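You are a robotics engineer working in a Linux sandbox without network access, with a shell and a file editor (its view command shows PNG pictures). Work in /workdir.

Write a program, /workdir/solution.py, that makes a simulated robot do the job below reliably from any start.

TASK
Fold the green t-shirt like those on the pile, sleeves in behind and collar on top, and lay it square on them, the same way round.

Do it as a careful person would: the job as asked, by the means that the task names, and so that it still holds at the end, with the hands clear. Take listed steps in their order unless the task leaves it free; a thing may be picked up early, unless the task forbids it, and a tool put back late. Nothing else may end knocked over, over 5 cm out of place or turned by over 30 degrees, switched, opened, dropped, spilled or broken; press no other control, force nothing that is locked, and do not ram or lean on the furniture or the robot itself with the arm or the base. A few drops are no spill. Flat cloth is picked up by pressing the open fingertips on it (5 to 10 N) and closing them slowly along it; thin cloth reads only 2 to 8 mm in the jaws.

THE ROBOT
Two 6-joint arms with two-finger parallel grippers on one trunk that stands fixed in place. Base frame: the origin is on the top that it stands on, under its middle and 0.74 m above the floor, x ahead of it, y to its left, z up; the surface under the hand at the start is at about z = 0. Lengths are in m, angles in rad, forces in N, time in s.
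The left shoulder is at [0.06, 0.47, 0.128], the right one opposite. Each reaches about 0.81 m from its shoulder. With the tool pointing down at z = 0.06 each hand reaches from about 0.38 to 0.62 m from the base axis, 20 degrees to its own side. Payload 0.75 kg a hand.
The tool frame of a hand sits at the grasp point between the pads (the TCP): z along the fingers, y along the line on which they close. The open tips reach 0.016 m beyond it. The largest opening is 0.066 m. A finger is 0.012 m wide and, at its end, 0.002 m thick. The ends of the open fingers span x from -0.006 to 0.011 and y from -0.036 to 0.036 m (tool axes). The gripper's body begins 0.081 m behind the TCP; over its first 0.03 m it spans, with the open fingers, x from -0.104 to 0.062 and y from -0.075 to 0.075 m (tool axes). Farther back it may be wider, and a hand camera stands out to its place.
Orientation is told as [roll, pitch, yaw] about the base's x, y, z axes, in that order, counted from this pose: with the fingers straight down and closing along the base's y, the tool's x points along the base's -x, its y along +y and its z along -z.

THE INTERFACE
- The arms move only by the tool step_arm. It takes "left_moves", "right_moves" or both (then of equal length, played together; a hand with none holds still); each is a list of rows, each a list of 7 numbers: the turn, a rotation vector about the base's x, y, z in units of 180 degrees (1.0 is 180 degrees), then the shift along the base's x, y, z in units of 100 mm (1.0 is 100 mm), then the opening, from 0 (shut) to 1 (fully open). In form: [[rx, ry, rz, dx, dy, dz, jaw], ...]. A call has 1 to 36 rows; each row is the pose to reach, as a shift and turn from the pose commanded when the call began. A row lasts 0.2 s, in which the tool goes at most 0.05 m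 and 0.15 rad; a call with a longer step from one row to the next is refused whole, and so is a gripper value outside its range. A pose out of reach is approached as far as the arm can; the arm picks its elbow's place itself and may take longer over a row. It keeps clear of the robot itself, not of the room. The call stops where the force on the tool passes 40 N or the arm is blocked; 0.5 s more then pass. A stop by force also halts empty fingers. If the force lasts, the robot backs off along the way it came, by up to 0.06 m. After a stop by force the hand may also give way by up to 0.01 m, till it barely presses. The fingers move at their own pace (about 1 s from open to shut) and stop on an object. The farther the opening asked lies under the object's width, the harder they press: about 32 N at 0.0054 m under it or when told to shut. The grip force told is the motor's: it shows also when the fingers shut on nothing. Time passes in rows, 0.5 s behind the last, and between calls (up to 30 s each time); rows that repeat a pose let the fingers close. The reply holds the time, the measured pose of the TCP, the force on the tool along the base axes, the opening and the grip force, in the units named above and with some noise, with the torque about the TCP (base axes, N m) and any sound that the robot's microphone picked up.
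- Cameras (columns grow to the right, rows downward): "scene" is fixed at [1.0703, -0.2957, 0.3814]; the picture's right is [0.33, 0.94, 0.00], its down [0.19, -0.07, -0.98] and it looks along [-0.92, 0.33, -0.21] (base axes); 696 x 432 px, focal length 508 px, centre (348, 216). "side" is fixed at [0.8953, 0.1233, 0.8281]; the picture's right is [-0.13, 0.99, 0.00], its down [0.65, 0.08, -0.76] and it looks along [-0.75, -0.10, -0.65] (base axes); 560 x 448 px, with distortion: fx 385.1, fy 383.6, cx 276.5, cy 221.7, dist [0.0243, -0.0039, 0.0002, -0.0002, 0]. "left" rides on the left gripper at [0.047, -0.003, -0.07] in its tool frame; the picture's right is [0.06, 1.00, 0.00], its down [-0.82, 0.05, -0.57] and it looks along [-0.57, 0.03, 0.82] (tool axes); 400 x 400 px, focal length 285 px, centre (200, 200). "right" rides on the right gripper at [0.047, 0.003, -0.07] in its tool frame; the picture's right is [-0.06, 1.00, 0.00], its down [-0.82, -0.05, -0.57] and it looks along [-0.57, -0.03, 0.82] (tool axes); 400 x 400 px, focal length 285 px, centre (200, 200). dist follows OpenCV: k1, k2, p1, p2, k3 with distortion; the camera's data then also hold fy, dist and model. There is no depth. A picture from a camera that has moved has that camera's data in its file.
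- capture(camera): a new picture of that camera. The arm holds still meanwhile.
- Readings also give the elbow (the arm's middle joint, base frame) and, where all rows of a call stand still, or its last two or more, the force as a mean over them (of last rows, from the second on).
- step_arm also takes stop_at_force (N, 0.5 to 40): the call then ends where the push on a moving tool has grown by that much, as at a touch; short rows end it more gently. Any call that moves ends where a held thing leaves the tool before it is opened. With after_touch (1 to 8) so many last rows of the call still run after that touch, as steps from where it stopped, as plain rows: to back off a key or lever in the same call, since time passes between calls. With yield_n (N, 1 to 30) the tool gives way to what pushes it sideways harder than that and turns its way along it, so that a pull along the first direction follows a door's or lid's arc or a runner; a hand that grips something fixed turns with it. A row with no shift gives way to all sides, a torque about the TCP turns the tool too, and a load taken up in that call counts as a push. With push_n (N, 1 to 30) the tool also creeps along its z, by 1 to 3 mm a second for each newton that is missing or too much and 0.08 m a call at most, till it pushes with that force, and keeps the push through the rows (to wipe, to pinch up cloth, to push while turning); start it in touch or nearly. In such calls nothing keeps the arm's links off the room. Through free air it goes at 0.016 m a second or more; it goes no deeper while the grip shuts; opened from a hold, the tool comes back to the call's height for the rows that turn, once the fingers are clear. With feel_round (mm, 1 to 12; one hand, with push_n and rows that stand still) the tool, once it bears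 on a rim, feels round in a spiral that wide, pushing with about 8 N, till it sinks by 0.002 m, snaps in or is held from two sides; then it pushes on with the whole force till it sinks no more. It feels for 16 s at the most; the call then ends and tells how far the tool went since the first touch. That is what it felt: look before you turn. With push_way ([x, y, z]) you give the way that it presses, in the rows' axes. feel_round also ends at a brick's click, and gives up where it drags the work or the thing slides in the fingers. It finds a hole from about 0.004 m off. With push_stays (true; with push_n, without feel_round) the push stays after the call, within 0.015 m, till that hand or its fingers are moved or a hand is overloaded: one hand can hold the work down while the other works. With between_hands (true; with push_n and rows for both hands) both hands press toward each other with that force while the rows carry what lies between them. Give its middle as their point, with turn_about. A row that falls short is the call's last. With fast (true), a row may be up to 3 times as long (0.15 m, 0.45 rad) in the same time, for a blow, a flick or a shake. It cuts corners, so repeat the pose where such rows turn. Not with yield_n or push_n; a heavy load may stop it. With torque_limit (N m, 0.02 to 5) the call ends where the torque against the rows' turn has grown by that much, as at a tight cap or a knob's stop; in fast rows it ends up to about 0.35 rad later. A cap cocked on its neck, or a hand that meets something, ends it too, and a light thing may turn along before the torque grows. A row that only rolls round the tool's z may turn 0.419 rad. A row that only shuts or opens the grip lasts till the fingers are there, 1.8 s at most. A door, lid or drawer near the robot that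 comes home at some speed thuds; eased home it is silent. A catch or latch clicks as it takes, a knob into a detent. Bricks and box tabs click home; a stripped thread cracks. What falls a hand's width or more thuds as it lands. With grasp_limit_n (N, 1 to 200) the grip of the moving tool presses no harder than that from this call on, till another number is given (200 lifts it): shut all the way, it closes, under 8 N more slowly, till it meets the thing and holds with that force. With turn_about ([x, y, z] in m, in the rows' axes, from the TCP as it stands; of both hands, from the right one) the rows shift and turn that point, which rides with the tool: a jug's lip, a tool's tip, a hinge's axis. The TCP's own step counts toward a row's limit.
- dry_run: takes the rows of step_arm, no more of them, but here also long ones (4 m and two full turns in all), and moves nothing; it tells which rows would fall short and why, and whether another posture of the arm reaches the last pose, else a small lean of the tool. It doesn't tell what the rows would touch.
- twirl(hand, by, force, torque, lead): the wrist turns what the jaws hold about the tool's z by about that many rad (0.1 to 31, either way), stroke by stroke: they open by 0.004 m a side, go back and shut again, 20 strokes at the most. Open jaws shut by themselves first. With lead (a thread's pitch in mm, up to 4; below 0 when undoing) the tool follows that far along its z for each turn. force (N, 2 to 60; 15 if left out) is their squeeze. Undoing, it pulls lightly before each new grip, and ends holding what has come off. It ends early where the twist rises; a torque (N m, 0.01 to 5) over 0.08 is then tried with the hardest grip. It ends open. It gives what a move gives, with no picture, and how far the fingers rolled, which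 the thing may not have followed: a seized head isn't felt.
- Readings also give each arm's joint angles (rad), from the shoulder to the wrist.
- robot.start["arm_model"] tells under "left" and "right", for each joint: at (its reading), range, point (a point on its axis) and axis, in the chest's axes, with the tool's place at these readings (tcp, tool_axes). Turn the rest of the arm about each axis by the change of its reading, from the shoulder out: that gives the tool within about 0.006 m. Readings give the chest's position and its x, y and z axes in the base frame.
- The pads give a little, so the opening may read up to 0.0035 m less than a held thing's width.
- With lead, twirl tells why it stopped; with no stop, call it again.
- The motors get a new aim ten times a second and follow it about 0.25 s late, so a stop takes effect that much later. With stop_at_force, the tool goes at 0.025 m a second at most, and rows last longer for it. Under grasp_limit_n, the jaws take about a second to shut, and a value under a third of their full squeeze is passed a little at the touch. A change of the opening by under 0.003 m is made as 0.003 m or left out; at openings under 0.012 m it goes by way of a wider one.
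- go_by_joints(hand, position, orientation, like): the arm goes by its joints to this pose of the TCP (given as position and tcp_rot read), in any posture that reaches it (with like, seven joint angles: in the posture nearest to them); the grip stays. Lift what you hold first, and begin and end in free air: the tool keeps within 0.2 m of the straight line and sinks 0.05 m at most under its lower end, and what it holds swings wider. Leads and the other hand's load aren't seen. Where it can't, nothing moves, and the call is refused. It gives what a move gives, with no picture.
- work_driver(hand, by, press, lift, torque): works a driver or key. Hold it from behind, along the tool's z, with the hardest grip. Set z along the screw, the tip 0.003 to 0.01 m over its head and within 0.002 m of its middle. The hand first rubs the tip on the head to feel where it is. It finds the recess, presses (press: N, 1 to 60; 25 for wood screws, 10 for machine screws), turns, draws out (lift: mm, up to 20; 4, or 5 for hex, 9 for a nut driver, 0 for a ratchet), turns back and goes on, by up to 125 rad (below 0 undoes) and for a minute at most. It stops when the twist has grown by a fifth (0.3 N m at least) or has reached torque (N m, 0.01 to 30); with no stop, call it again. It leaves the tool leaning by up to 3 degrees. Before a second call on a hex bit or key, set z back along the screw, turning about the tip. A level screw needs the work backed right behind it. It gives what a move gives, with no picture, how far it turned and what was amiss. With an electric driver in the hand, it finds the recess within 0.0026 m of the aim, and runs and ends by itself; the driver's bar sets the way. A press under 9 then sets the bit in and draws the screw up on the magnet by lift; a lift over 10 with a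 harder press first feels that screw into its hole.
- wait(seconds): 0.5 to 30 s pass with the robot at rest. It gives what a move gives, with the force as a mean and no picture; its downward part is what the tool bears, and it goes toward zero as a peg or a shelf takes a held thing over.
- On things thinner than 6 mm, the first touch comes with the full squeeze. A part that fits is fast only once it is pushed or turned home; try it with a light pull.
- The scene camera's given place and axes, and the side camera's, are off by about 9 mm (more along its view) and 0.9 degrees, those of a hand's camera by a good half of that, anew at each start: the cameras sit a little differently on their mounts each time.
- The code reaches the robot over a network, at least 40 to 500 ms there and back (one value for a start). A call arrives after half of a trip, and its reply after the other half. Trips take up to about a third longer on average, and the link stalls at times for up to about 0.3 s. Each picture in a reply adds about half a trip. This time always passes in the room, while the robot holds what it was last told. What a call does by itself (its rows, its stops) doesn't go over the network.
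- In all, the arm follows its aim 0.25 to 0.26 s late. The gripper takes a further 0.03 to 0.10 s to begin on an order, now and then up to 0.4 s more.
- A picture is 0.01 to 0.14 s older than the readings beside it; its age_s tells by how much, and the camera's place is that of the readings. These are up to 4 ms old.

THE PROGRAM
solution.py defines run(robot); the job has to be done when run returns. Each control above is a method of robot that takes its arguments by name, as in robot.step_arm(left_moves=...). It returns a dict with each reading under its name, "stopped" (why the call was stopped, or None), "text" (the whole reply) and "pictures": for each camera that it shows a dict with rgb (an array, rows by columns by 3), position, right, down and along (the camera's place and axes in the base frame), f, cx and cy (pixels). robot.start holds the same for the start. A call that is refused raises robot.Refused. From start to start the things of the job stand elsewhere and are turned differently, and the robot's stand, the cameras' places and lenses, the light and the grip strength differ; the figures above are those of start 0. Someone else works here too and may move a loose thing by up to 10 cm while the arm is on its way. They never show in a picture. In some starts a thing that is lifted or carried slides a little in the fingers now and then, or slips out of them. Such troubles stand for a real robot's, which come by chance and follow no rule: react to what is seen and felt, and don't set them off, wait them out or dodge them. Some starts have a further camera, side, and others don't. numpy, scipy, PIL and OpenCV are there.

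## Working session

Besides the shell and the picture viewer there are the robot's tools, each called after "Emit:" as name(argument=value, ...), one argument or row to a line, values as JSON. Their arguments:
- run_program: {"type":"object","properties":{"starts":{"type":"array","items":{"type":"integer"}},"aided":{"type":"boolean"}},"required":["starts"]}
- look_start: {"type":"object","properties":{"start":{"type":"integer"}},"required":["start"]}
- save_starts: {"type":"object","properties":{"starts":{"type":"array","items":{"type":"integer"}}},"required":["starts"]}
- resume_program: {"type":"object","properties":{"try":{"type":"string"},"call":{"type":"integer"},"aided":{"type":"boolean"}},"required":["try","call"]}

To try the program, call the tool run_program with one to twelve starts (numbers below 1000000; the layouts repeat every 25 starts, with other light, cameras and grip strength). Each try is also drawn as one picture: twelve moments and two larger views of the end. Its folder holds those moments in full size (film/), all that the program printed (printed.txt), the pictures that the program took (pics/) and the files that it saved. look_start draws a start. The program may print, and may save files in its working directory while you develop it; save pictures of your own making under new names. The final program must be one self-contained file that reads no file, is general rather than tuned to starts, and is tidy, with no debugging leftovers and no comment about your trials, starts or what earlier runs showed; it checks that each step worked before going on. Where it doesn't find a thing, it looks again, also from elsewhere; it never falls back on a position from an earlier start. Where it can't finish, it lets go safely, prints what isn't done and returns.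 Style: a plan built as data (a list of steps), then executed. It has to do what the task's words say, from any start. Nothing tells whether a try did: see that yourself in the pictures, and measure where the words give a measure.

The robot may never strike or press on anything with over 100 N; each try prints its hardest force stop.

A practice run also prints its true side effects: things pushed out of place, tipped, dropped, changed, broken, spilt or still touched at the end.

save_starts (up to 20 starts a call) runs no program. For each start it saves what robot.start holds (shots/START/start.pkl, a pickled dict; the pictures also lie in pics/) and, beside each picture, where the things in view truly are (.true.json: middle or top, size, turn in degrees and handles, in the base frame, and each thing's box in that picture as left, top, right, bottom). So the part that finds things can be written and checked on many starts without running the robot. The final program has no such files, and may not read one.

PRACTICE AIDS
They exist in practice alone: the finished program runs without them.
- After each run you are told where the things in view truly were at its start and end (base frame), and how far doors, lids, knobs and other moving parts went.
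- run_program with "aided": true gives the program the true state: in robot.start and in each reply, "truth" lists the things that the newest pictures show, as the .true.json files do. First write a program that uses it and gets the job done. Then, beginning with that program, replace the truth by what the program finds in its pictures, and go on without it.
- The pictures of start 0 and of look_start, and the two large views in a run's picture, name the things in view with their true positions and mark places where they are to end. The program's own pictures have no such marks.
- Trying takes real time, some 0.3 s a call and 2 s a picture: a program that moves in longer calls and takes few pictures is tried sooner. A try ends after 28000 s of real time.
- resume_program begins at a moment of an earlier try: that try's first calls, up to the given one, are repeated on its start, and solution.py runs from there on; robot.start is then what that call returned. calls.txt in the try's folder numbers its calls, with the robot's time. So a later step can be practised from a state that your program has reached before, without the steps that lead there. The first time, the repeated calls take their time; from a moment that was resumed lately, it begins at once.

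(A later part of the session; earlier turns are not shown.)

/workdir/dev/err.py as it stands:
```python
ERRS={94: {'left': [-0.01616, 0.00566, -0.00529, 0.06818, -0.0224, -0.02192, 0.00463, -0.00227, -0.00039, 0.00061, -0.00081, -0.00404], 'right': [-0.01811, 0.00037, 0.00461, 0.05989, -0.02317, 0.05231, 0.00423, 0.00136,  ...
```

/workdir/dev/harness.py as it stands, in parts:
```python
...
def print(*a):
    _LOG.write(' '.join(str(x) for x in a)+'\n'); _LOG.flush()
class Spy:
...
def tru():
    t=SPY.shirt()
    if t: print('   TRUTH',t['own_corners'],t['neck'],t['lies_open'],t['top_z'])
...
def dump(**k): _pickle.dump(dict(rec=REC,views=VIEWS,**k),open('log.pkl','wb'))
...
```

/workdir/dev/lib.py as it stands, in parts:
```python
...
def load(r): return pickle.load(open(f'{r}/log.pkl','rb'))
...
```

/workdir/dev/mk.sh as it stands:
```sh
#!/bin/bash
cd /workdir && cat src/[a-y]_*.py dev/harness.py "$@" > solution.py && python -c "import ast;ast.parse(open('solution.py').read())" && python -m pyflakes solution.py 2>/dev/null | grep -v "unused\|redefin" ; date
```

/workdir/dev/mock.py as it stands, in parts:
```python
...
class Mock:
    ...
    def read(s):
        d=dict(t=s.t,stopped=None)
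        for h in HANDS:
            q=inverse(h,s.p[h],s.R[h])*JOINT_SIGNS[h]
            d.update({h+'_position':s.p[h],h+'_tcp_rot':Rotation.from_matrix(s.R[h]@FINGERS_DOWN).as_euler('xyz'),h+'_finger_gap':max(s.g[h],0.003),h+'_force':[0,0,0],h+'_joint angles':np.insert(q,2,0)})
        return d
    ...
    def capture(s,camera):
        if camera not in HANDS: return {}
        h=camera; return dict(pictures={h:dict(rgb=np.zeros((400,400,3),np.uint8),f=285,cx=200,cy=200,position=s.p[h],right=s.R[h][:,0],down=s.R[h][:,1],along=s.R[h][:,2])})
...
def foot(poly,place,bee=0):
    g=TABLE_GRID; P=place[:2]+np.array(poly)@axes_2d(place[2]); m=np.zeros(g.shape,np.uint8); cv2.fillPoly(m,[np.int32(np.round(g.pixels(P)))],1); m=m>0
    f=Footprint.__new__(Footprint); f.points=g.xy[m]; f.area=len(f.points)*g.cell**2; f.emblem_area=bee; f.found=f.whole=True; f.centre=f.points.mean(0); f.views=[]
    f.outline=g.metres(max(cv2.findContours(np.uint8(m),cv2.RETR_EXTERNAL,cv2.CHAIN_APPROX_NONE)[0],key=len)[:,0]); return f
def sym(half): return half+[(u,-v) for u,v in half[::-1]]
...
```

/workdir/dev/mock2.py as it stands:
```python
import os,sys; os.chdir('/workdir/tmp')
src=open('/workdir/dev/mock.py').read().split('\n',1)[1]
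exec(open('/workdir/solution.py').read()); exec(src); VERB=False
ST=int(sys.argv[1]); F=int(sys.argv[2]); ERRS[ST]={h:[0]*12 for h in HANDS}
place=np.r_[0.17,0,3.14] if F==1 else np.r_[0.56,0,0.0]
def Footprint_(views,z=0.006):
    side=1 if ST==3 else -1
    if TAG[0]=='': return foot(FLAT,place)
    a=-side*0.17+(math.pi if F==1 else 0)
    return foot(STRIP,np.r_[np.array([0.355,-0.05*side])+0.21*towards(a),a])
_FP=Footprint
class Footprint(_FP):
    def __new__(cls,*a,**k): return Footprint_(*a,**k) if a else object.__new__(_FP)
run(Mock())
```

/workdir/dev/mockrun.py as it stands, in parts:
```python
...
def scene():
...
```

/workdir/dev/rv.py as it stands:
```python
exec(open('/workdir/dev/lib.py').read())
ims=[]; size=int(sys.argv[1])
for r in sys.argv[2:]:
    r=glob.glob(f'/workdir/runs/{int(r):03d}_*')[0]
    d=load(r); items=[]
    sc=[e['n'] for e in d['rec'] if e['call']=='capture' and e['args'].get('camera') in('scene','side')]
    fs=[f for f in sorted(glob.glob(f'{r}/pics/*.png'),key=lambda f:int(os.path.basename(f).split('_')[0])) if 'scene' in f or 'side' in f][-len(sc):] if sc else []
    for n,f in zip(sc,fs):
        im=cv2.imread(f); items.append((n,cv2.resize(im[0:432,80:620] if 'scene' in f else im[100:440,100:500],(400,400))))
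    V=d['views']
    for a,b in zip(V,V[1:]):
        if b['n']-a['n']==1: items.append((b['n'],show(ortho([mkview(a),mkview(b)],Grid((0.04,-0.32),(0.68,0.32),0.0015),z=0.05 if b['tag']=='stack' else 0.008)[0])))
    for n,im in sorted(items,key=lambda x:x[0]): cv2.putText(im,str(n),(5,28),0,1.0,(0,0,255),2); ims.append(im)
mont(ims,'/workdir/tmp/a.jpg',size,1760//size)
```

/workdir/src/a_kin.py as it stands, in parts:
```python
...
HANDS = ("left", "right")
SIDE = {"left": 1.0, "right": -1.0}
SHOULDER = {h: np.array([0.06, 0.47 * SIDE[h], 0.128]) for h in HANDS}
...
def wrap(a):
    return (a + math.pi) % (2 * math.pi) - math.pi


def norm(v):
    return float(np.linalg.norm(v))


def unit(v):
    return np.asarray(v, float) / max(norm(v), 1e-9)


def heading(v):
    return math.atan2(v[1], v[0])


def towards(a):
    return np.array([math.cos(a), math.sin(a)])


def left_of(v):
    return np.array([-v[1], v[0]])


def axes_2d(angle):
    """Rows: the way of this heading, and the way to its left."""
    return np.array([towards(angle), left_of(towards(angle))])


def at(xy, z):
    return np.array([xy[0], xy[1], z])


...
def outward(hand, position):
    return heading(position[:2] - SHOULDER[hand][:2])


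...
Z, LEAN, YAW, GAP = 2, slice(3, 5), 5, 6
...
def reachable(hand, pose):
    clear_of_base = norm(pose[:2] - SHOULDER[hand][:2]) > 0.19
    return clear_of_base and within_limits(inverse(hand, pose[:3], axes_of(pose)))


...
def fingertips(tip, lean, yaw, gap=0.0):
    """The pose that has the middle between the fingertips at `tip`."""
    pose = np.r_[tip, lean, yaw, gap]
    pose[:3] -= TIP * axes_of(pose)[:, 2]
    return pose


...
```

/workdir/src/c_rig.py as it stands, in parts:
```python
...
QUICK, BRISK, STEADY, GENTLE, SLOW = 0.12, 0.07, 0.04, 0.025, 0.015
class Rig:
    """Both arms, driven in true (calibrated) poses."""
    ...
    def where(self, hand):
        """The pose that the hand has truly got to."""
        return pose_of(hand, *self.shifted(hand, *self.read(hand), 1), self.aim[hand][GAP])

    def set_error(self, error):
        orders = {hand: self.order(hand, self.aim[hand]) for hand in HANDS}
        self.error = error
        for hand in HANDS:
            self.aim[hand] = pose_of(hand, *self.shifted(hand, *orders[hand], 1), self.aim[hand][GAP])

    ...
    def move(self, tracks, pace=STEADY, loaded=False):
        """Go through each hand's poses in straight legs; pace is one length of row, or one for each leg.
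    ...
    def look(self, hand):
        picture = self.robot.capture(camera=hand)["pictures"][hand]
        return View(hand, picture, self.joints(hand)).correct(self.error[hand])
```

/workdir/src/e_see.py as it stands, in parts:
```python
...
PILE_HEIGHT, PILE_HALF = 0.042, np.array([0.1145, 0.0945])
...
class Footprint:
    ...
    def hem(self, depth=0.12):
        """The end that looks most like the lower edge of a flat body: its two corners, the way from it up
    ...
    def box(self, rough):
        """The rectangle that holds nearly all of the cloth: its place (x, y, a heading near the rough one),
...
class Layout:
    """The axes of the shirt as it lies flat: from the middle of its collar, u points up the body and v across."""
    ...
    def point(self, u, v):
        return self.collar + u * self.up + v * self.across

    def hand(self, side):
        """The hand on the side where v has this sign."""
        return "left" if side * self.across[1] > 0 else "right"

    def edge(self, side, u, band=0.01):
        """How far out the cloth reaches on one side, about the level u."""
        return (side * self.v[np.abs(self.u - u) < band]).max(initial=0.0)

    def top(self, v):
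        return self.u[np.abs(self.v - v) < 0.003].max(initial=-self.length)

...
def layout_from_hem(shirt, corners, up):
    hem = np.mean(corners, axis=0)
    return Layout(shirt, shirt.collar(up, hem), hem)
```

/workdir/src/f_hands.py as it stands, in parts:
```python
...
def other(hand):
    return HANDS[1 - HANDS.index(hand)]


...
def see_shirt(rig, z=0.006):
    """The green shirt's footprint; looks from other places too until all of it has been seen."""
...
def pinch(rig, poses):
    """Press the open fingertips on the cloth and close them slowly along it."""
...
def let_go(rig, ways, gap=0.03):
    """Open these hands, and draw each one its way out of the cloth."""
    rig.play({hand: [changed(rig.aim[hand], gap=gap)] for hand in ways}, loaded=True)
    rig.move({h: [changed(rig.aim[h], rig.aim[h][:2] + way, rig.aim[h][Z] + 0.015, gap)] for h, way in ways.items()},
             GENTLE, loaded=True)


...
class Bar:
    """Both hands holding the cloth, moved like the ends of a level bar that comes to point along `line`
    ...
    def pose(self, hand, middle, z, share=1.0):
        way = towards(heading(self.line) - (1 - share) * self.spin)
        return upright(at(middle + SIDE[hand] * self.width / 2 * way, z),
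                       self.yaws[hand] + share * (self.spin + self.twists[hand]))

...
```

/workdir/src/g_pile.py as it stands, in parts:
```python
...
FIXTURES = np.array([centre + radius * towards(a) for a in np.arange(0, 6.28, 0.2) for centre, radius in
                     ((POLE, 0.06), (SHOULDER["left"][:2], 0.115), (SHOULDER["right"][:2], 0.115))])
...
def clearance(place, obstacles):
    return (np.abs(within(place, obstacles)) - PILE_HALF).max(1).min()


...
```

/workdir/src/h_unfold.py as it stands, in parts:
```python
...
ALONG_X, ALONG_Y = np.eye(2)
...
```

View /workdir/tmp/a.jpg

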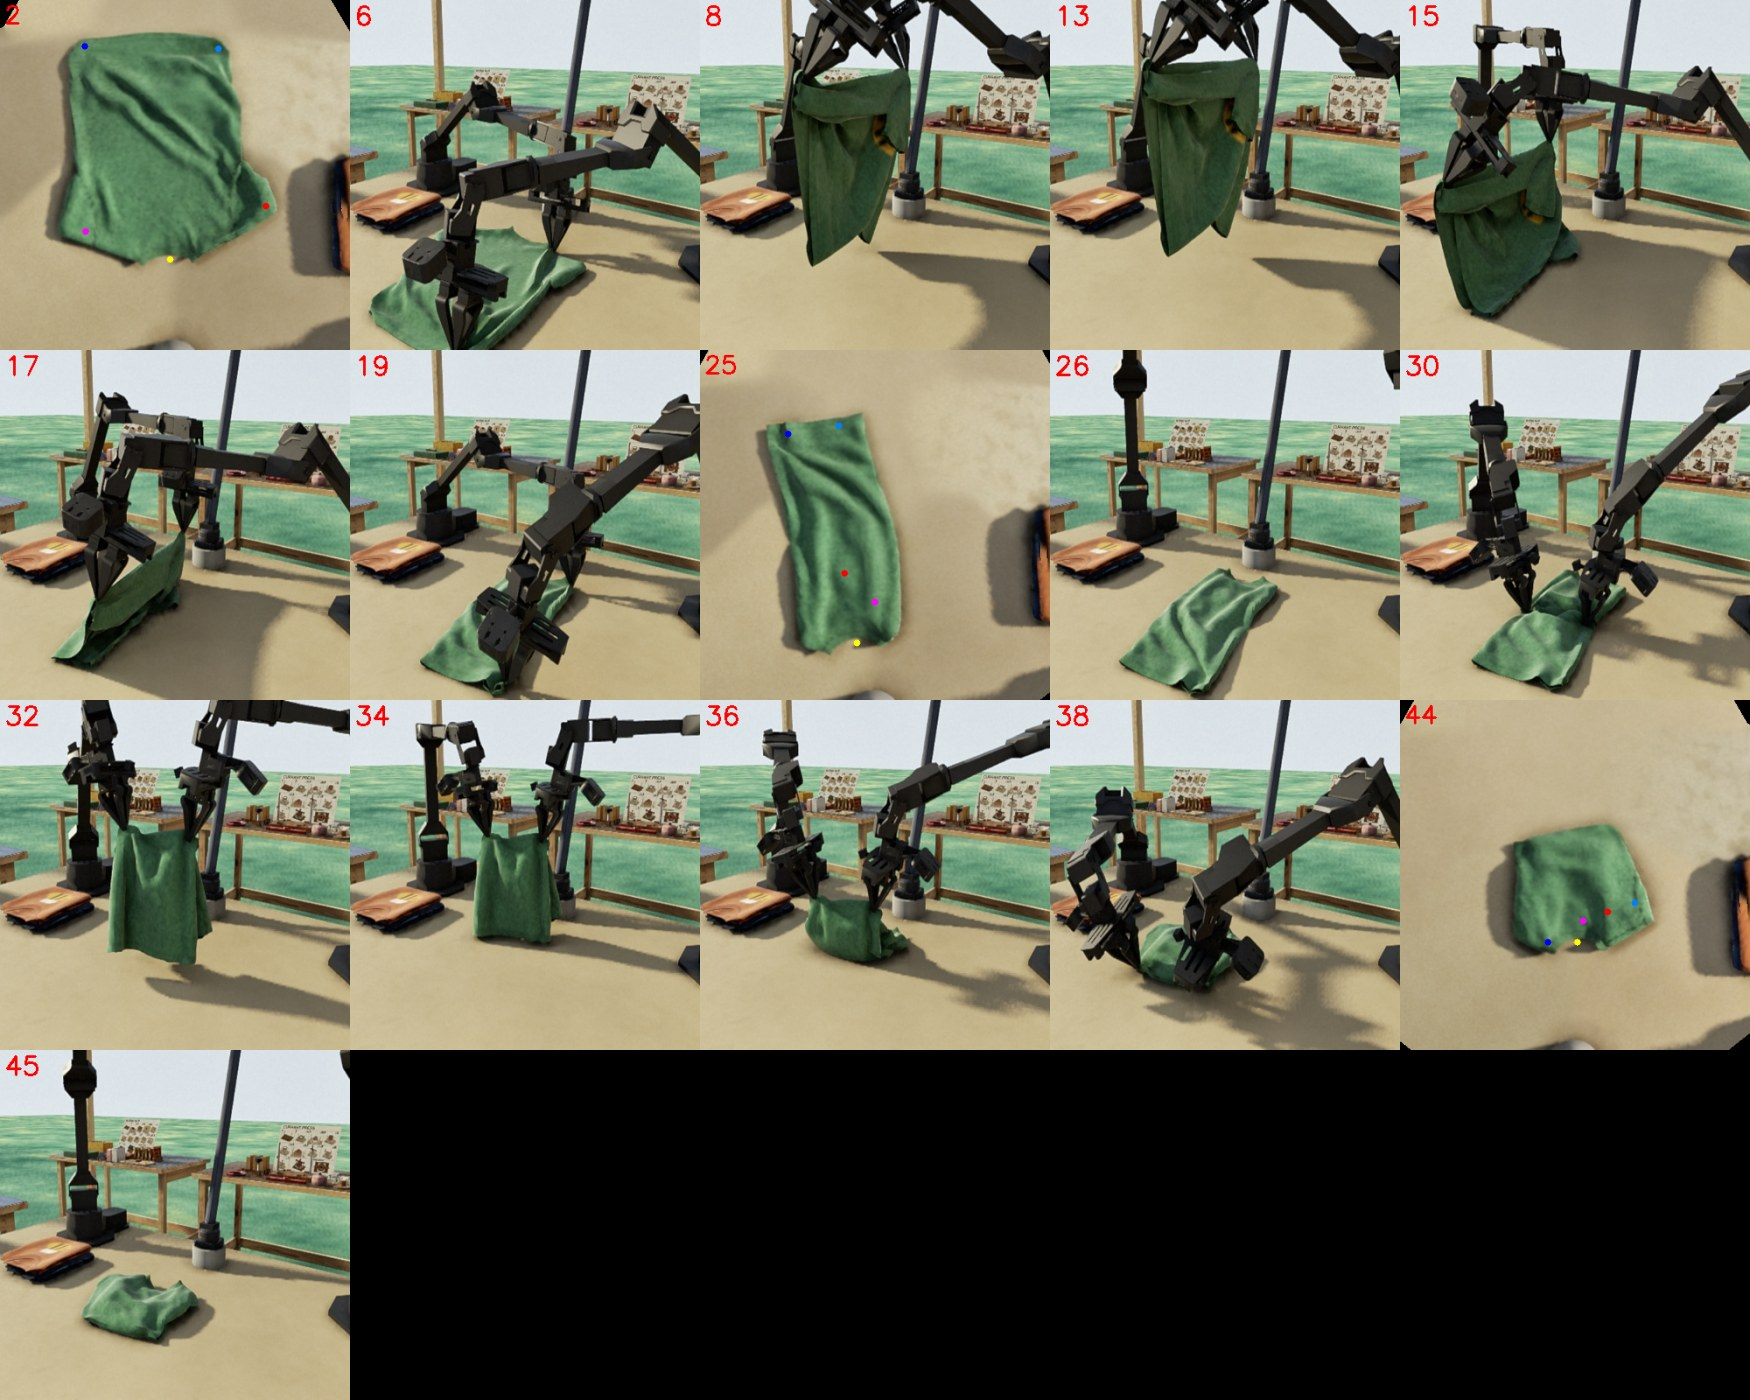

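```bash
cd /workdir && cat > dev/r6.py <<'E'
def shot(): SPY.capture(camera='scene')
def bar_pose(bar,hand,middle,z,lean):
    p=bar.pose(hand,middle,z); p[LEAN]=lean-SIDE[hand]*bar.inward*bar.line; return p
def bar_go(bar,stops,pace): bar.rig.move({h:[bar_pose(bar,h,*s) for s in stops] for h in HANDS},pace,True)
def pair(rig,spots,gap,least):
    poses={}
    for h in HANDS:
        out=unit(spots[h]-spots[other(h)]); yaw=outward(h,spots[h])+wrap(heading(out)-outward(h,spots[h]))
        poses[h]=next(p for p in (fingertips(at(spots[h],0.004),-k*out,yaw,gap) for k in sorted(np.arange(-0.8,0.9,0.05),key=lambda k:abs(k-least))) if reachable(h,p))
    pinch(rig,poses)
def half(rig,l,goal,P):
    cu=-P['top']; spots={l.hand(s):l.point(cu,s*(l.edge(s,cu)-0.013)) for s in (1,-1)}; print(spots)
    pair(rig,spots,0.04,0.0); shot()
    bar=Bar(rig,ALONG_Y); bar.inward=0.0; bar.width+=P['taut']; m=-towards(goal[2]); o=np.zeros(2)
    bar_go(bar,[(bar.middle,0.08,o),(goal[:2]-0.14*m,0.3,o),(goal[:2]-0.14*m,0.24,o)],STEADY); shot()
    bar_go(bar,[(goal[:2]-0.02*m,0.125,-0.1*m),(goal[:2]+0.075*m,0.04,-0.4*m),(goal[:2]+0.115*m,0.025,-0.4*m)],STEADY); shot()
    let_go(rig,{h:0.035*m for h in HANDS},0.035)
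def sides(rig,f,up,centre,level,P):
    u,v=axes_2d(heading(up))@f.outline.T; ac=left_of(up)
    fold=np.percentile(u,3); low=np.abs(u-fold-0.02)<0.008; mid=(v[low].max()+v[low].min())/2
    collar=f.collar(up,fold*up+mid*ac); l=Layout(f,collar,fold*up+mid*ac); print('HALF',l.length,l.collar,l.hem,v[low].max()-v[low].min())
    d=ALONG_Y; sv=np.sign(l.across[1]); vv=sv*P['crease']; bottom=l.u[np.abs(l.v-vv)<0.003].min()
    ends=sorted([l.point(l.top(vv)-0.028,vv),l.point(bottom+0.014,vv)],key=lambda p:-p[0]); spots=dict(zip(HANDS,ends)); print(spots)
    pair(rig,spots,P['gap'],0.1); shot()
    bar=Bar(rig,ALONG_X); bar.inward=0.1; bar.width+=P['taut']; o=np.zeros(2)
    bar_go(bar,[(bar.middle,0.08,o),(centre+0.06*d,level+0.38,o)],STEADY); shot()
    bar_go(bar,[(centre+0.06*d,level+0.35,o),(centre-0.07*d,level+P['zrev']+0.01,o),(centre-0.105*d,level+P['zrev'],o)],STEADY); shot()
    bar_go(bar,[(centre-0.0*d,level+0.125,o-0.1*d)],GENTLE); shot()
    bar_go(bar,[(centre+0.085*d,level+0.045,-0.3*d),(centre+0.11*d,level+0.035,-0.3*d)],GENTLE); shot()
    let_go(rig,{h:0.035*d for h in HANDS},0.035)
def run(robot):
    spy=Spy(robot); rig=Rig(spy); rig.set_error({h:np.array(e) for h,e in ERRS[ST].items()})
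    try:
        f=Footprint([rig.look(h) for h in HANDS]); l=layout_from_hem(f,*f.hem()[:2]); print('L',l.length,l.collar,l.hem)
        P=dict(crease=0.092,taut=0.012,zrev=0.2,top=0.21,gap=0.05)
        up=ALONG_X*np.sign(l.up[0])
        TAG[0]='half'; half(rig,l,np.r_[0.31,-0.03,heading(up)],P); f=see_shirt(rig,0.01); tru()
        TAG[0]='sides'; sides(rig,f,up,np.array([0.31,-0.02]),0.0,P); f=see_shirt(rig,0.015); tru(); shot(); print('PARCEL',f.box(heading(up)))
    except Exception:
        import traceback; print('CRASH',traceback.format_exc())
    finally: print(_time.ctime()); dump(error=rig.error,skip=0)
E
dev/mk.sh dev/err.py dev/r6.py
python - <<'E'
s=open('/workdir/dev/mock2.py').read()
s=s[:s.index("    a=-side")]+"""    a=(math.pi if F==1 else 0)
    return foot(sym([(-0.01,0.02),(0,0.047),(-0.035,0.15),(-0.1,0.245),(-0.175,0.205),(-0.16,0.152),(-0.215,0.152)]),np.r_[np.array([0.31,-0.03])+0.11*towards(a),a])
"""+s[s.index("_FP=Foot"):]
open('/workdir/dev/mock2.py','w').write(s)
E
python dev/mock2.py 94 1; grep -v "^  #" tmp/log.txt | sed 's/\[ *-\?0\. *-\?0\. *-\?0\.\] aim//g' | cut -c1-200
```

```text
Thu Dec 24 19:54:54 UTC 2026
L 0.4198948618092666 [0.17 0.  ] [0.59 0.  ]
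{'right': array([ 0.38 , -0.139]), 'left': array([0.38 , 0.139])}
       off(mm) l  [ 0.38   0.139  0.055  0.    -0.     1.571  0.04 ] r  [ 0.38  -0.139  0.055  0.     0.    -1.571  0.04 ]
       off(mm) l  [ 0.38   0.139  0.024  0.    -0.     1.571  0.04 ] r  [ 0.38  -0.139  0.024  0.     0.    -1.571  0.04 ]
       off(mm) l  [ 0.38   0.139  0.024  0.    -0.     1.571  0.   ] r  [ 0.38  -0.139  0.024  0.     0.    -1.571  0.   ]
       off(mm) l  [0.17  0.115 0.24  0.    0.    1.571 0.   ] r  [ 0.17  -0.175  0.24   0.     0.    -1.571  0.   ]
       off(mm) l  [ 0.425  0.115  0.025 -0.4   -0.     1.571  0.   ] r  [ 0.425 -0.175  0.025 -0.4   -0.    -1.571  0.   ]
       off(mm) l  [ 0.425  0.115  0.025 -0.4   -0.     1.571  0.035] r  [ 0.425 -0.175  0.025 -0.4   -0.    -1.571  0.035]
       off(mm) l  [ 0.46   0.115  0.04  -0.37  -0.027  1.571  0.035] r  [ 0.46  -0.175  0.04  -0.4   -0.    -1.571  0.035]
       off(mm) l  [ 0.46   0.115  0.13  -0.273 -0.113  1.571  0.035] r  [ 0.46  -0.175  0.13  -0.4   -0.    -1.571  0.035]
       off(mm) l  [ 0.343  0.163  0.487  0.527 -0.528 -3.714  0.066] r  [ 0.343 -0.163  0.487  0.527  0.528  3.714  0.066]
HALF 0.21389486180926665 [ 0.2  -0.03] [ 0.414 -0.03 ] 0.30399999999999994
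{'left': array([0.4  , 0.062]), 'right': array([0.242, 0.062])}
       off(mm) l  [ 0.402  0.062  0.055 -0.1   -0.     0.     0.05 ] r  [0.24  0.062 0.055 0.1   0.    3.142 0.05 ]
       off(mm) l  [ 0.402  0.062  0.024 -0.1   -0.     0.     0.05 ] r  [0.24  0.062 0.024 0.1   0.    3.142 0.05 ]
       off(mm) l  [ 0.402  0.062  0.024 -0.1   -0.     0.     0.   ] r  [0.24  0.062 0.024 0.1   0.    3.142 0.   ]
       off(mm) l  [ 0.397  0.04   0.38   0.325 -0.543  0.     0.   ] r  [0.223 0.04  0.38  0.271 0.533 3.142 0.   ]
       off(mm) l  [ 0.397 -0.125  0.2    0.279 -0.67   0.     0.   ] r  [ 0.223 -0.125  0.2    0.1    0.     3.142  0.   ]
       off(mm) l  [ 0.397 -0.02   0.125 -0.021 -0.215  0.     0.   ] r  [ 0.223 -0.02   0.125  0.1   -0.1    3.142  0.   ]
       off(mm) l  [ 0.397  0.09   0.035 -0.1   -0.3    0.     0.   ] r  [ 0.223  0.09   0.035  0.17  -0.06   3.142  0.   ]
       off(mm) l  [ 0.397  0.09   0.035 -0.1   -0.3    0.     0.035] r  [ 0.223  0.09   0.035  0.17  -0.06   3.142  0.035]
       off(mm) l  [ 0.397  0.125  0.05  -0.1   -0.3    0.     0.035] r  [0.223 0.125 0.05  0.22  0.123 3.142 0.035]
       off(mm) l  [ 0.397  0.125  0.13  -0.1   -0.3    0.     0.035] r  [0.223 0.125 0.13  0.247 0.22  3.142 0.035]
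       off(mm) l  [ 0.343  0.163  0.487  0.527 -0.528 -3.714  0.066] r  [ 0.343 -0.163  0.487  0.527  0.528  3.714  0.066]
PARCEL (array([ 0.313, -0.03 , -3.142]), array([0.102, 0.223]), np.float64(0.02331958762886638))
Thu Dec 24 19:54:55 2026
```

Emit:
resume_program(
  try="019_start94",
  call=142,
  aided=true,
)

```text
start 94: the program ran to its end; ended at 372 s after 35 calls; force stops 0; side effects: none; picture: runs/023_start94/film.png
truly, at the start (base frame, m): green t-shirt middle [0.35, 0.258, 0.029], its own corners (two of the hem, then the upper outer ends) [[0.302, 0.248, 0.001], [0.35, 0.245, 0.001], [0.402, 0.179, 0.002], [0.332, 0.36, 0.005]], the middle of its top edge [0.402, 0.28, 0.002], 22% lying open; folded t-shirt middle [0.293, -0.383, 0.031], turned -89.0 degrees; folded t-shirt middle [0.291, -0.38, 0.01], turned -91.0 degrees
truly, at the end (base frame, m): green t-shirt middle [0.301, 0.011, 0.014], its own corners (two of the hem, then the upper outer ends) [[0.194, 0.059, 0.011], [0.225, 0.032, 0.001], [0.32, 0.024, 0.001], [0.293, -0.027, 0.024]], the middle of its top edge [0.197, 0.028, 0.01], 27% lying open
```

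```bash
cd /workdir; grep -v "off(mm)" runs/023_start94/log.txt | cut -c1-200; python dev/rv.py 350 23
```

```text
L 0.39926934157478944 [0.203 0.01 ] [0.601 0.047]
{'right': array([ 0.425, -0.107]), 'left': array([0.399, 0.172])}
  #3 [7s t=307.5] rows=20 {'fast': True} | l [0.3876, 0.1714, 0.0606] F[-0.3, -0.2, 0.9] gap 0.039 | r [0.4231, -0.1116, 0.0623] F[0.8, 0.8, 1.4] gap 0.041
  #4 [14s t=309.9] rows=3 {} | l [0.3897, 0.1724, 0.026] F[0.2, -0.4, 1.7] gap 0.039 | r [0.423, -0.1118, 0.0283] F[0.1, 0.2, 0.6] gap 0.041
  #5 [55s t=316.6] rows=5 {'push_n': 7} | l [0.3902, 0.17, 0.0204] F[0.8, -1.0, 8.6] gap 0.0042 | r [0.4235, -0.11, 0.0181] F[-2.4, -1.4, 8.4] gap 0.0029
  #7 [89s t=320.7] rows=13 {} | l [0.1618, 0.1176, 0.2327] F[2.5, -4.4, 0.8] gap 0.0041 | r [0.176, -0.1792, 0.2331] F[1.6, 3.7, 1.6] gap 0.0026
  #9 [130s t=324.4] rows=11 {} | l [0.4146, 0.1135, 0.0259] F[-5.7, 3.1, 2.4] gap 0.0043 | r [0.4193, -0.1838, 0.0189] F[-5.3, -2.4, 1.5] gap 0.0028
  #11 [145s t=326.4] rows=1 {} | l [0.4111, 0.1126, 0.0299] F[-6.0, 4.0, 13.9] gap 0.0316 | r [0.4161, -0.1838, 0.0213] F[-9.3, -6.3, 11.1] gap 0.0317
  #12 [152s t=328.0] rows=3 {} | l [0.4512, 0.1167, 0.0389] F[-6.2, 4.5, 0.0] gap 0.0353 | r [0.4544, -0.1829, 0.0327] F[-6.0, -3.9, -0.7] gap 0.0348
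  #13 [154s t=329.5] rows=3 {} | l [0.4526, 0.1182, 0.112] F[0.7, -0.5, -2.6] gap 0.0353 | r [0.457, -0.1807, 0.11] F[-1.1, -1.0, -1.6] gap 0.0348
  #14 [158s t=334.3] rows=19 {'fast': True} | l [0.3416, 0.1564, 0.482] F[-0.6, -0.4, -1.9] gap 0.066 | r [0.3488, -0.1639, 0.4792] F[0.6, 0.1, -2.3] gap 0.0659
   TRUTH [[0.222, 0.115, 0.002], [0.254, -0.187, 0.01], [0.3, -0.215, 0.001], [0.279, 0.133, 0.001]] [0.213, -0.031, 0.016] 0.48 0.035
HALF 0.2099548954451539 [ 0.21 -0.03] [ 0.42  -0.028] 0.31599999999999995
{'left': array([0.402, 0.064]), 'right': array([0.246, 0.062])}
  #17 [163s t=339.6] rows=16 {'fast': True} | l [0.3922, 0.0668, 0.0651] F[0.9, -0.9, 0.7] gap 0.05 | r [0.2444, 0.0565, 0.0637] F[-0.7, 1.0, 0.7] gap 0.0493
  #18 [167s t=341.2] rows=3 {} | l [0.394, 0.0654, 0.032] F[-0.5, -0.2, 0.9] gap 0.05 | r [0.2435, 0.0575, 0.0306] F[1.1, 1.7, 2.1] gap 0.0493
  #19 [217s t=347.9] rows=5 {'push_n': 7} | l [0.3939, 0.0638, 0.0246] F[2.8, -3.7, 8.5] gap 0.0079 | r [0.2476, 0.0586, 0.0218] F[0.9, 4.7, 9.1] gap 0.0074
  #21 [245s t=351.4] rows=10 {} | l [0.3837, 0.0394, 0.3719] F[-5.3, 3.8, -3.6] gap 0.0067 | r [0.2377, 0.0388, 0.3611] F[1.2, -1.6, -2.3] gap 0.0069
  #23 [262s t=354.7] rows=9 {} | l [0.3829, -0.1223, 0.1893] F[-5.0, 6.1, -0.8] gap 0.0067 | r [0.2335, -0.1294, 0.1949] F[3.6, 4.1, 1.4] gap 0.0069
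  #25 [282s t=358.1] rows=8 {} | l [0.383, -0.0188, 0.1216] F[-2.9, 3.1, -1.9] gap 0.0066 | r [0.2309, -0.0272, 0.1234] F[-0.3, -5.5, -1.6] gap 0.0069
  #27 [303s t=361.4] rows=9 {} | l [0.383, 0.0867, 0.0324] F[2.9, -3.7, 3.6] gap 0.0074 | r [0.2276, 0.0826, 0.0349] F[-0.4, -0.6, 1.3] gap 0.0069
  #29 [316s t=363.5] rows=1 {} | l [0.385, 0.0907, 0.031] F[3.4, -1.2, -0.3] gap 0.0354 | r [0.2254, 0.0845, 0.0327] F[0.2, 2.2, 1.4] gap 0.0349
  #30 [326s t=365.1] rows=3 {} | l [0.3864, 0.1257, 0.0415] F[3.3, -2.2, -0.8] gap 0.0354 | r [0.2262, 0.1154, 0.0356] F[-0.9, -4.3, -1.0] gap 0.0349
  #31 [333s t=366.6] rows=3 {} | l [0.3842, 0.1249, 0.1169] F[1.1, -0.3, -3.4] gap 0.0354 | r [0.2266, 0.1183, 0.1046] F[0.3, 1.7, -0.7] gap 0.0349
  #32 [337s t=370.3] rows=14 {'fast': True} | l [0.3369, 0.161, 0.4881] F[-2.3, 3.3, -5.8] gap 0.0638 | r [0.3433, -0.1682, 0.4945] F[-3.2, -3.2, -6.7] gap 0.0638
   TRUTH [[0.194, 0.059, 0.011], [0.225, 0.032, 0.001], [0.32, 0.024, 0.001], [0.293, -0.027, 0.024]] [0.197, 0.028, 0.01] 0.27 0.051
PARCEL (array([ 0.298,  0.021, -3.229]), array([0.104, 0.091]), np.float64(0.005735579667843091))
Thu Dec 24 20:01:05 2026
```

View /workdir/tmp/a.jpg

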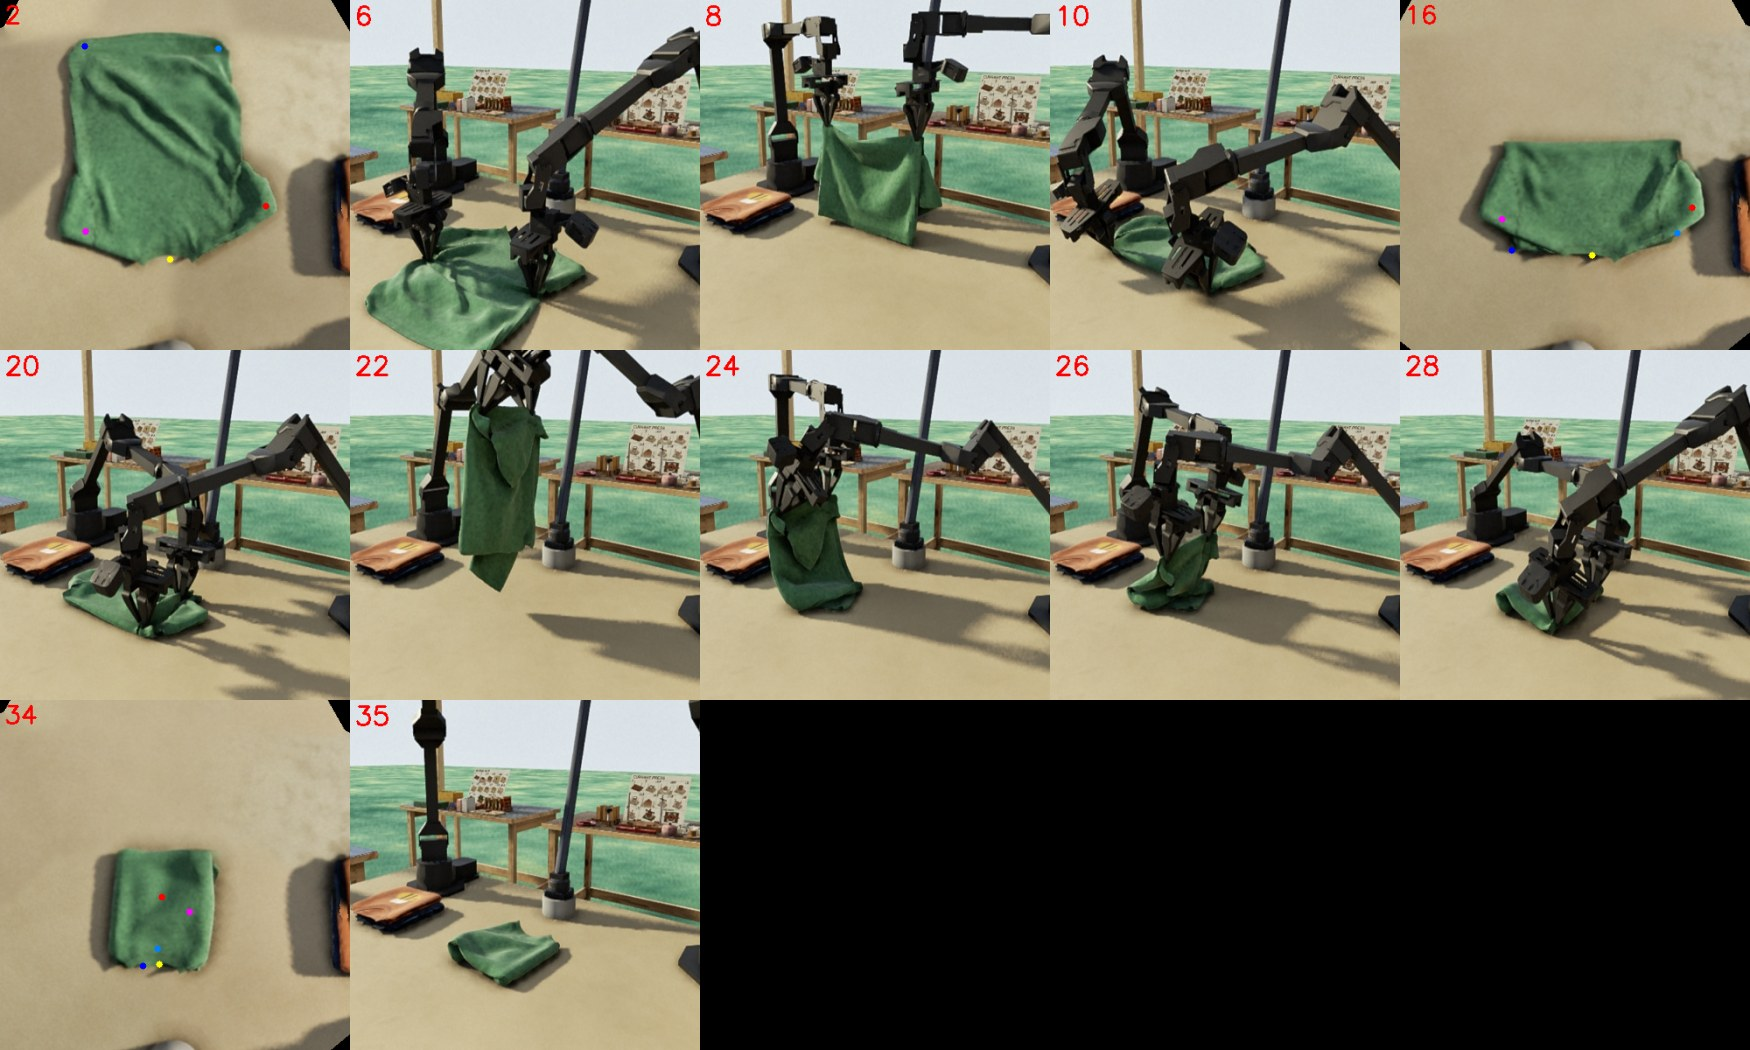

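```bash
cd /workdir && grep TRUTH runs/019_start3/log.txt | awk '{print $(NF-1),$NF}' | tr '\n' ';'; python - <<'E'
exec(open('/workdir/dev/lib.py').read())
f=sorted(glob.glob('runs/023_start94/pics/*scene.png'))[-1]; im=cv2.imread(f)
d=load('runs/023_start94'); print(d['views'][-1]['truth'])
ims=[cv2.resize(im[200:400,80:420],None,fx=2.6,fy=2.6,interpolation=cv2.INTER_CUBIC)]
V=d['views'][-2:]
ims.append(np.hstack([cv2.resize(v['rgb'][40:300,70:330,::-1],(442,442),interpolation=cv2.INTER_CUBIC) for v in V]))
cv2.imwrite('tmp/a.jpg',np.vstack(ims))
E
```

```text
0.21 0.091;0.71 0.03;0.69 0.03;0.92 0.039;0.95 0.025;0.71 0.042;0.71 0.037;0.69 0.036;0.5 0.036;0.48 0.036;0.48 0.036;0.27 0.055;0.27 0.055;0.32 0.078;0.32 0.079;0.33 0.079;0.28 0.08;[{'name': 'green t-shirt', 'centre': [0.301, 0.011, 0.014], 'corners': [[0.394, -0.073, 0.033], [0.401, 0.09, 0.021], [0.189, 0.108, 0.003], [0.18, -0.047, 0.011]], 'top_z': 0.051, 'own_corners': [[0.194, 0.059, 0.011], [0.225, 0.032, 0.001], [0.32, 0.024, 0.001], [0.293, -0.027, 0.024]], 'lies_open': 0.27, 'neck': [0.197, 0.028, 0.01]}]
```

View /workdir/tmp/a.jpg

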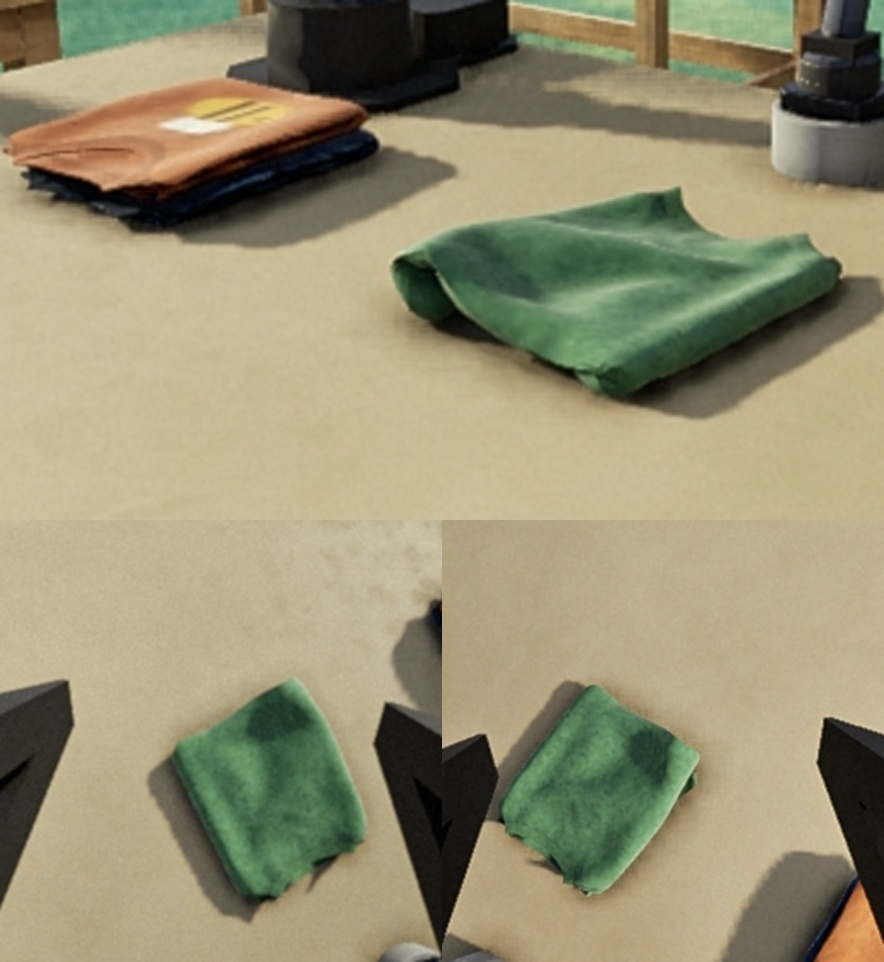

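```bash
cd /workdir && cat > dev/t17.py <<'E'
exec(open('/workdir/dev/lib.py').read())
S={h:SHOULDER[h][:2] for h in HANDS}
TH=np.arange(0,1.45,0.02)
def need(h,xy,z):
    r=norm(xy-S[h]); ok=np.hypot(r-0.2*np.sin(TH),z+0.2*np.cos(TH)-0.128)<0.596
    return (TH[ok.argmax()] if ok.any() else 9),(xy-S[h])/r
def air(h,xy,z): return max(0,need(h,xy,z)[0]-0.75)**2*3+5*(norm(xy)<0.15)
def rel(h,xy,z,m):
    l,o=need(h,xy,z); return 3*max(0,l*(o@m)+0.05*(l>0))**2+2*max(0,l-0.4)**2+5*(norm(xy)<0.16)
KS=np.array(sorted(np.arange(-0.5,0.9,0.05),key=abs))
def pin(h,xy,inw):
    w=xy-0.216*np.sin(KS)[:,None]*inw; ok=np.hypot(np.linalg.norm(w-S[h],axis=1),0.216*np.cos(KS)-0.124)<0.59
    return KS[ok] if ok.any() else None
def pinch_cost(sp):
    ks=[pin(h,sp[h],unit(sp[other(h)]-sp[h])) for h in HANDS]
    if ks[0] is None or ks[1] is None: return 9
    a,b=np.meshgrid(*ks); c=np.where(a+b>0.39,np.maximum(0,abs(a)-0.25)**2+np.maximum(0,abs(b)-0.25)**2,9)
    return 6*c.min()+5*(min(norm(p) for p in sp.values())<0.16)
def ends(c,up,collar_hand): return {collar_hand:c+0.075*up,other(collar_hand):c-0.09*up}
def cross(e):
    a=wrap(heading(e['left']-e['right'])-math.pi/2); return 20*max(0,abs(a)-1.62)**2
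def lay_cost(p,ch,side):
    up=towards(p[2]); d=side*left_of(up); e=ends(p[:2],up,ch)
    return cross(e)+sum(air(h,e[h]+0.05*d,0.41)+air(h,e[h]-0.105*d,0.245)+rel(h,e[h]+0.105*d,0.075,d) for h in HANDS)
def half_cost(s,flat_up):
    up=towards(s[2]); ac=left_of(up); k=flat_up  # left hand holds v>0 if the flat collar is far
    e={'left':s[:2]+k*0.14*ac,'right':s[:2]-k*0.14*ac}
    return cross(e)+sum(air(h,e[h]+0.13*up,0.25)+rel(h,e[h]-0.115*up,0.03,-up) for h in HANDS)
OUT=np.array([(0.11,0.05),(0.09,0.15),(0.01,0.25),(-0.065,0.21),(-0.11,0.155),(-0.11,0.07),(-0.11,0),(0.11,0)]); OUT=np.vstack([OUT,(OUT+np.roll(OUT,1,0))[:6]/2]); OUT=np.vstack([OUT,OUT*[1,-1]])
shirts=[np.array([x,y,a]) for x in np.arange(0.22,0.52,0.03) for y in np.arange(-0.27,0.1,0.03) for a in np.radians(np.arange(0,360,15))]
outl=np.array([s[:2]+OUT@axes_2d(s[2]) for s in shirts]); okp=np.linalg.norm(outl,axis=2).min(1)>0.07
HC={k:np.array([half_cost(s,k) for s in shirts]) for k in (1,-1)}
PC={}
for ch in HANDS:
    for side in (1,-1):
        PC[ch,side]=np.array([(lambda e:cross(e)+pinch_cost(e))(ends(s[:2]+side*0.095*left_of(towards(s[2])),towards(s[2]),ch)) for s in shirts])
homes={'A':(0.307,0.483,181),'A2':(0.407,0.483,181),'B':(0.293,0.383,-1),'B2':(0.343,0.433,-1),'C':(0.559,0.407,136),'D':(0.549,0.417,-46)}
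for name,(x,y,a) in homes.items():
    h0=np.array([x,y,math.radians(a)]); face=1 if math.cos(h0[2])<0 else 3
    for k in (1,-1):
        res=[]
        for L in np.arange(0.15,0.5,0.025):
            for b in np.arange(-2.5,2.6,0.5):
                p=np.r_[h0[:2]+L*np.sinc(b*L/2/math.pi)*towards(h0[2]+(face*math.pi+b*L)/2),h0[2]+b*L]
                if clearance(p,FIXTURES)<0.01: continue
                cl=(np.abs((outl-p[:2])@axes_2d(p[2]).T)-PILE_HALF).max(2).min(1)
                far=np.linalg.norm(np.array(shirts)[:,:2]-p[:2],axis=1)>0.2
                for ch in HANDS:
                    for side in (1,-1):
                        lc=lay_cost(p,ch,side)
                        if lc>3: continue
                        t=HC[k]+PC[ch,side]+lc+9*((cl<0.03)|~okp|~far)+0.02*abs(b)+0.1*L; i=t.argmin()
                        res.append((t[i],lc,HC[k][i],PC[ch,side][i],p,ch,side,shirts[i]))
        res.sort(key=lambda r:r[0])
        for r in res[:2]: print(name,'flat collar','far' if k>0 else 'near',np.array(r[:4]).round(2),'pile',r[4][:2],round(math.degrees(r[4][2])),r[5],r[6],'shirt',r[7][:2],round(math.degrees(r[7][2])))
E
time python dev/t17.py
```

```text
A flat collar far [0.32 0.24 0.04 0.  ] pile [0.344 0.135] 191 right 1 shirt [ 0.22 -0.24] 345
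A flat collar far [0.4  0.32 0.04 0.  ] pile [0.313 0.133] 181 right 1 shirt [ 0.22 -0.24] 345
A flat collar near [0.24 0.17 0.   0.  ] pile [0.426 0.028] 208 right -1 shirt [ 0.22 -0.21] 210
A flat collar near [0.27 0.1  0.11 0.  ] pile [0.371 0.014] 195 right -1 shirt [ 0.22 -0.24] 225
A2 flat collar far [0.3  0.08 0.14 0.  ] pile [0.249 0.158] 127 left 1 shirt [ 0.31 -0.18] 45
A2 flat collar far [0.36 0.   0.27 0.  ] pile [0.229 0.143] 124 left 1 shirt [ 0.28 -0.21] 45
A2 flat collar near [0.97 0.81 0.11 0.  ] pile [0.415 0.008] 181 right -1 shirt [ 0.22 -0.24] 225
A2 flat collar near [0.98 0.39 0.5  0.  ] pile [0.208 0.13 ] 120 left -1 shirt [ 0.28 -0.21] 165
B flat collar far [0.12 0.02 0.01 0.  ] pile [0.451 0.058] 53 left 1 shirt [ 0.28 -0.18] 30
B flat collar far [0.14 0.04 0.01 0.  ] pile [0.471 0.043] 56 left 1 shirt [ 0.28 -0.18] 30
B flat collar near [0.19 0.09 0.   0.  ] pile [0.492 0.03 ] 60 left 1 shirt [0.22 0.  ] 180
B flat collar near [0.39 0.29 0.   0.  ] pile [0.514 0.018] 63 left 1 shirt [0.22 0.  ] 180
B2 flat collar far [0.29 0.21 0.01 0.  ] pile [0.453 0.055] 33 left 1 shirt [ 0.28 -0.18] 30
B2 flat collar far [0.3  0.22 0.01 0.  ] pile [0.467 0.034] 36 left 1 shirt [ 0.28 -0.18] 30
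B2 flat collar near [0.24 0.09 0.09 0.01] pile [0.301 0.061] -12 right -1 shirt [ 0.25 -0.24] 225
B2 flat collar near [0.34 0.26 0.   0.  ] pile [0.231 0.162] -44 right -1 shirt [ 0.22 -0.21] 210
C flat collar far [0.19 0.12 0.   0.  ] pile [0.214 0.217] 102 left 1 shirt [ 0.37 -0.12] 45
C flat collar far [0.22 0.03 0.14 0.  ] pile [0.254 0.149] 125 left 1 shirt [ 0.25 -0.18] 45
C flat collar near [0.57 0.12 0.37 0.01] pile [0.214 0.217] 102 left 1 shirt [ 0.31 -0.09] 150
C flat collar near [0.63 0.46 0.09 0.  ] pile [0.226 0.255] 93 left 1 shirt [ 0.25 -0.09] 150
D flat collar far [0.24 0.18 0.   0.  ] pile [0.214 0.203] -69 right -1 shirt [0.43 0.03] 330
D flat collar far [0.25 0.01 0.19 0.  ] pile [0.214 0.156] -58 right -1 shirt [0.46 0.  ] 330
D flat collar near [0.16 0.12 0.   0.  ] pile [0.261 0.139] -46 right -1 shirt [ 0.22 -0.21] 210
D flat collar near [0.16 0.01 0.09 0.01] pile [0.214 0.156] -58 right -1 shirt [ 0.25 -0.24] 225
real	0m11.845s
user	0m11.859s
sys	0m0.093s
```

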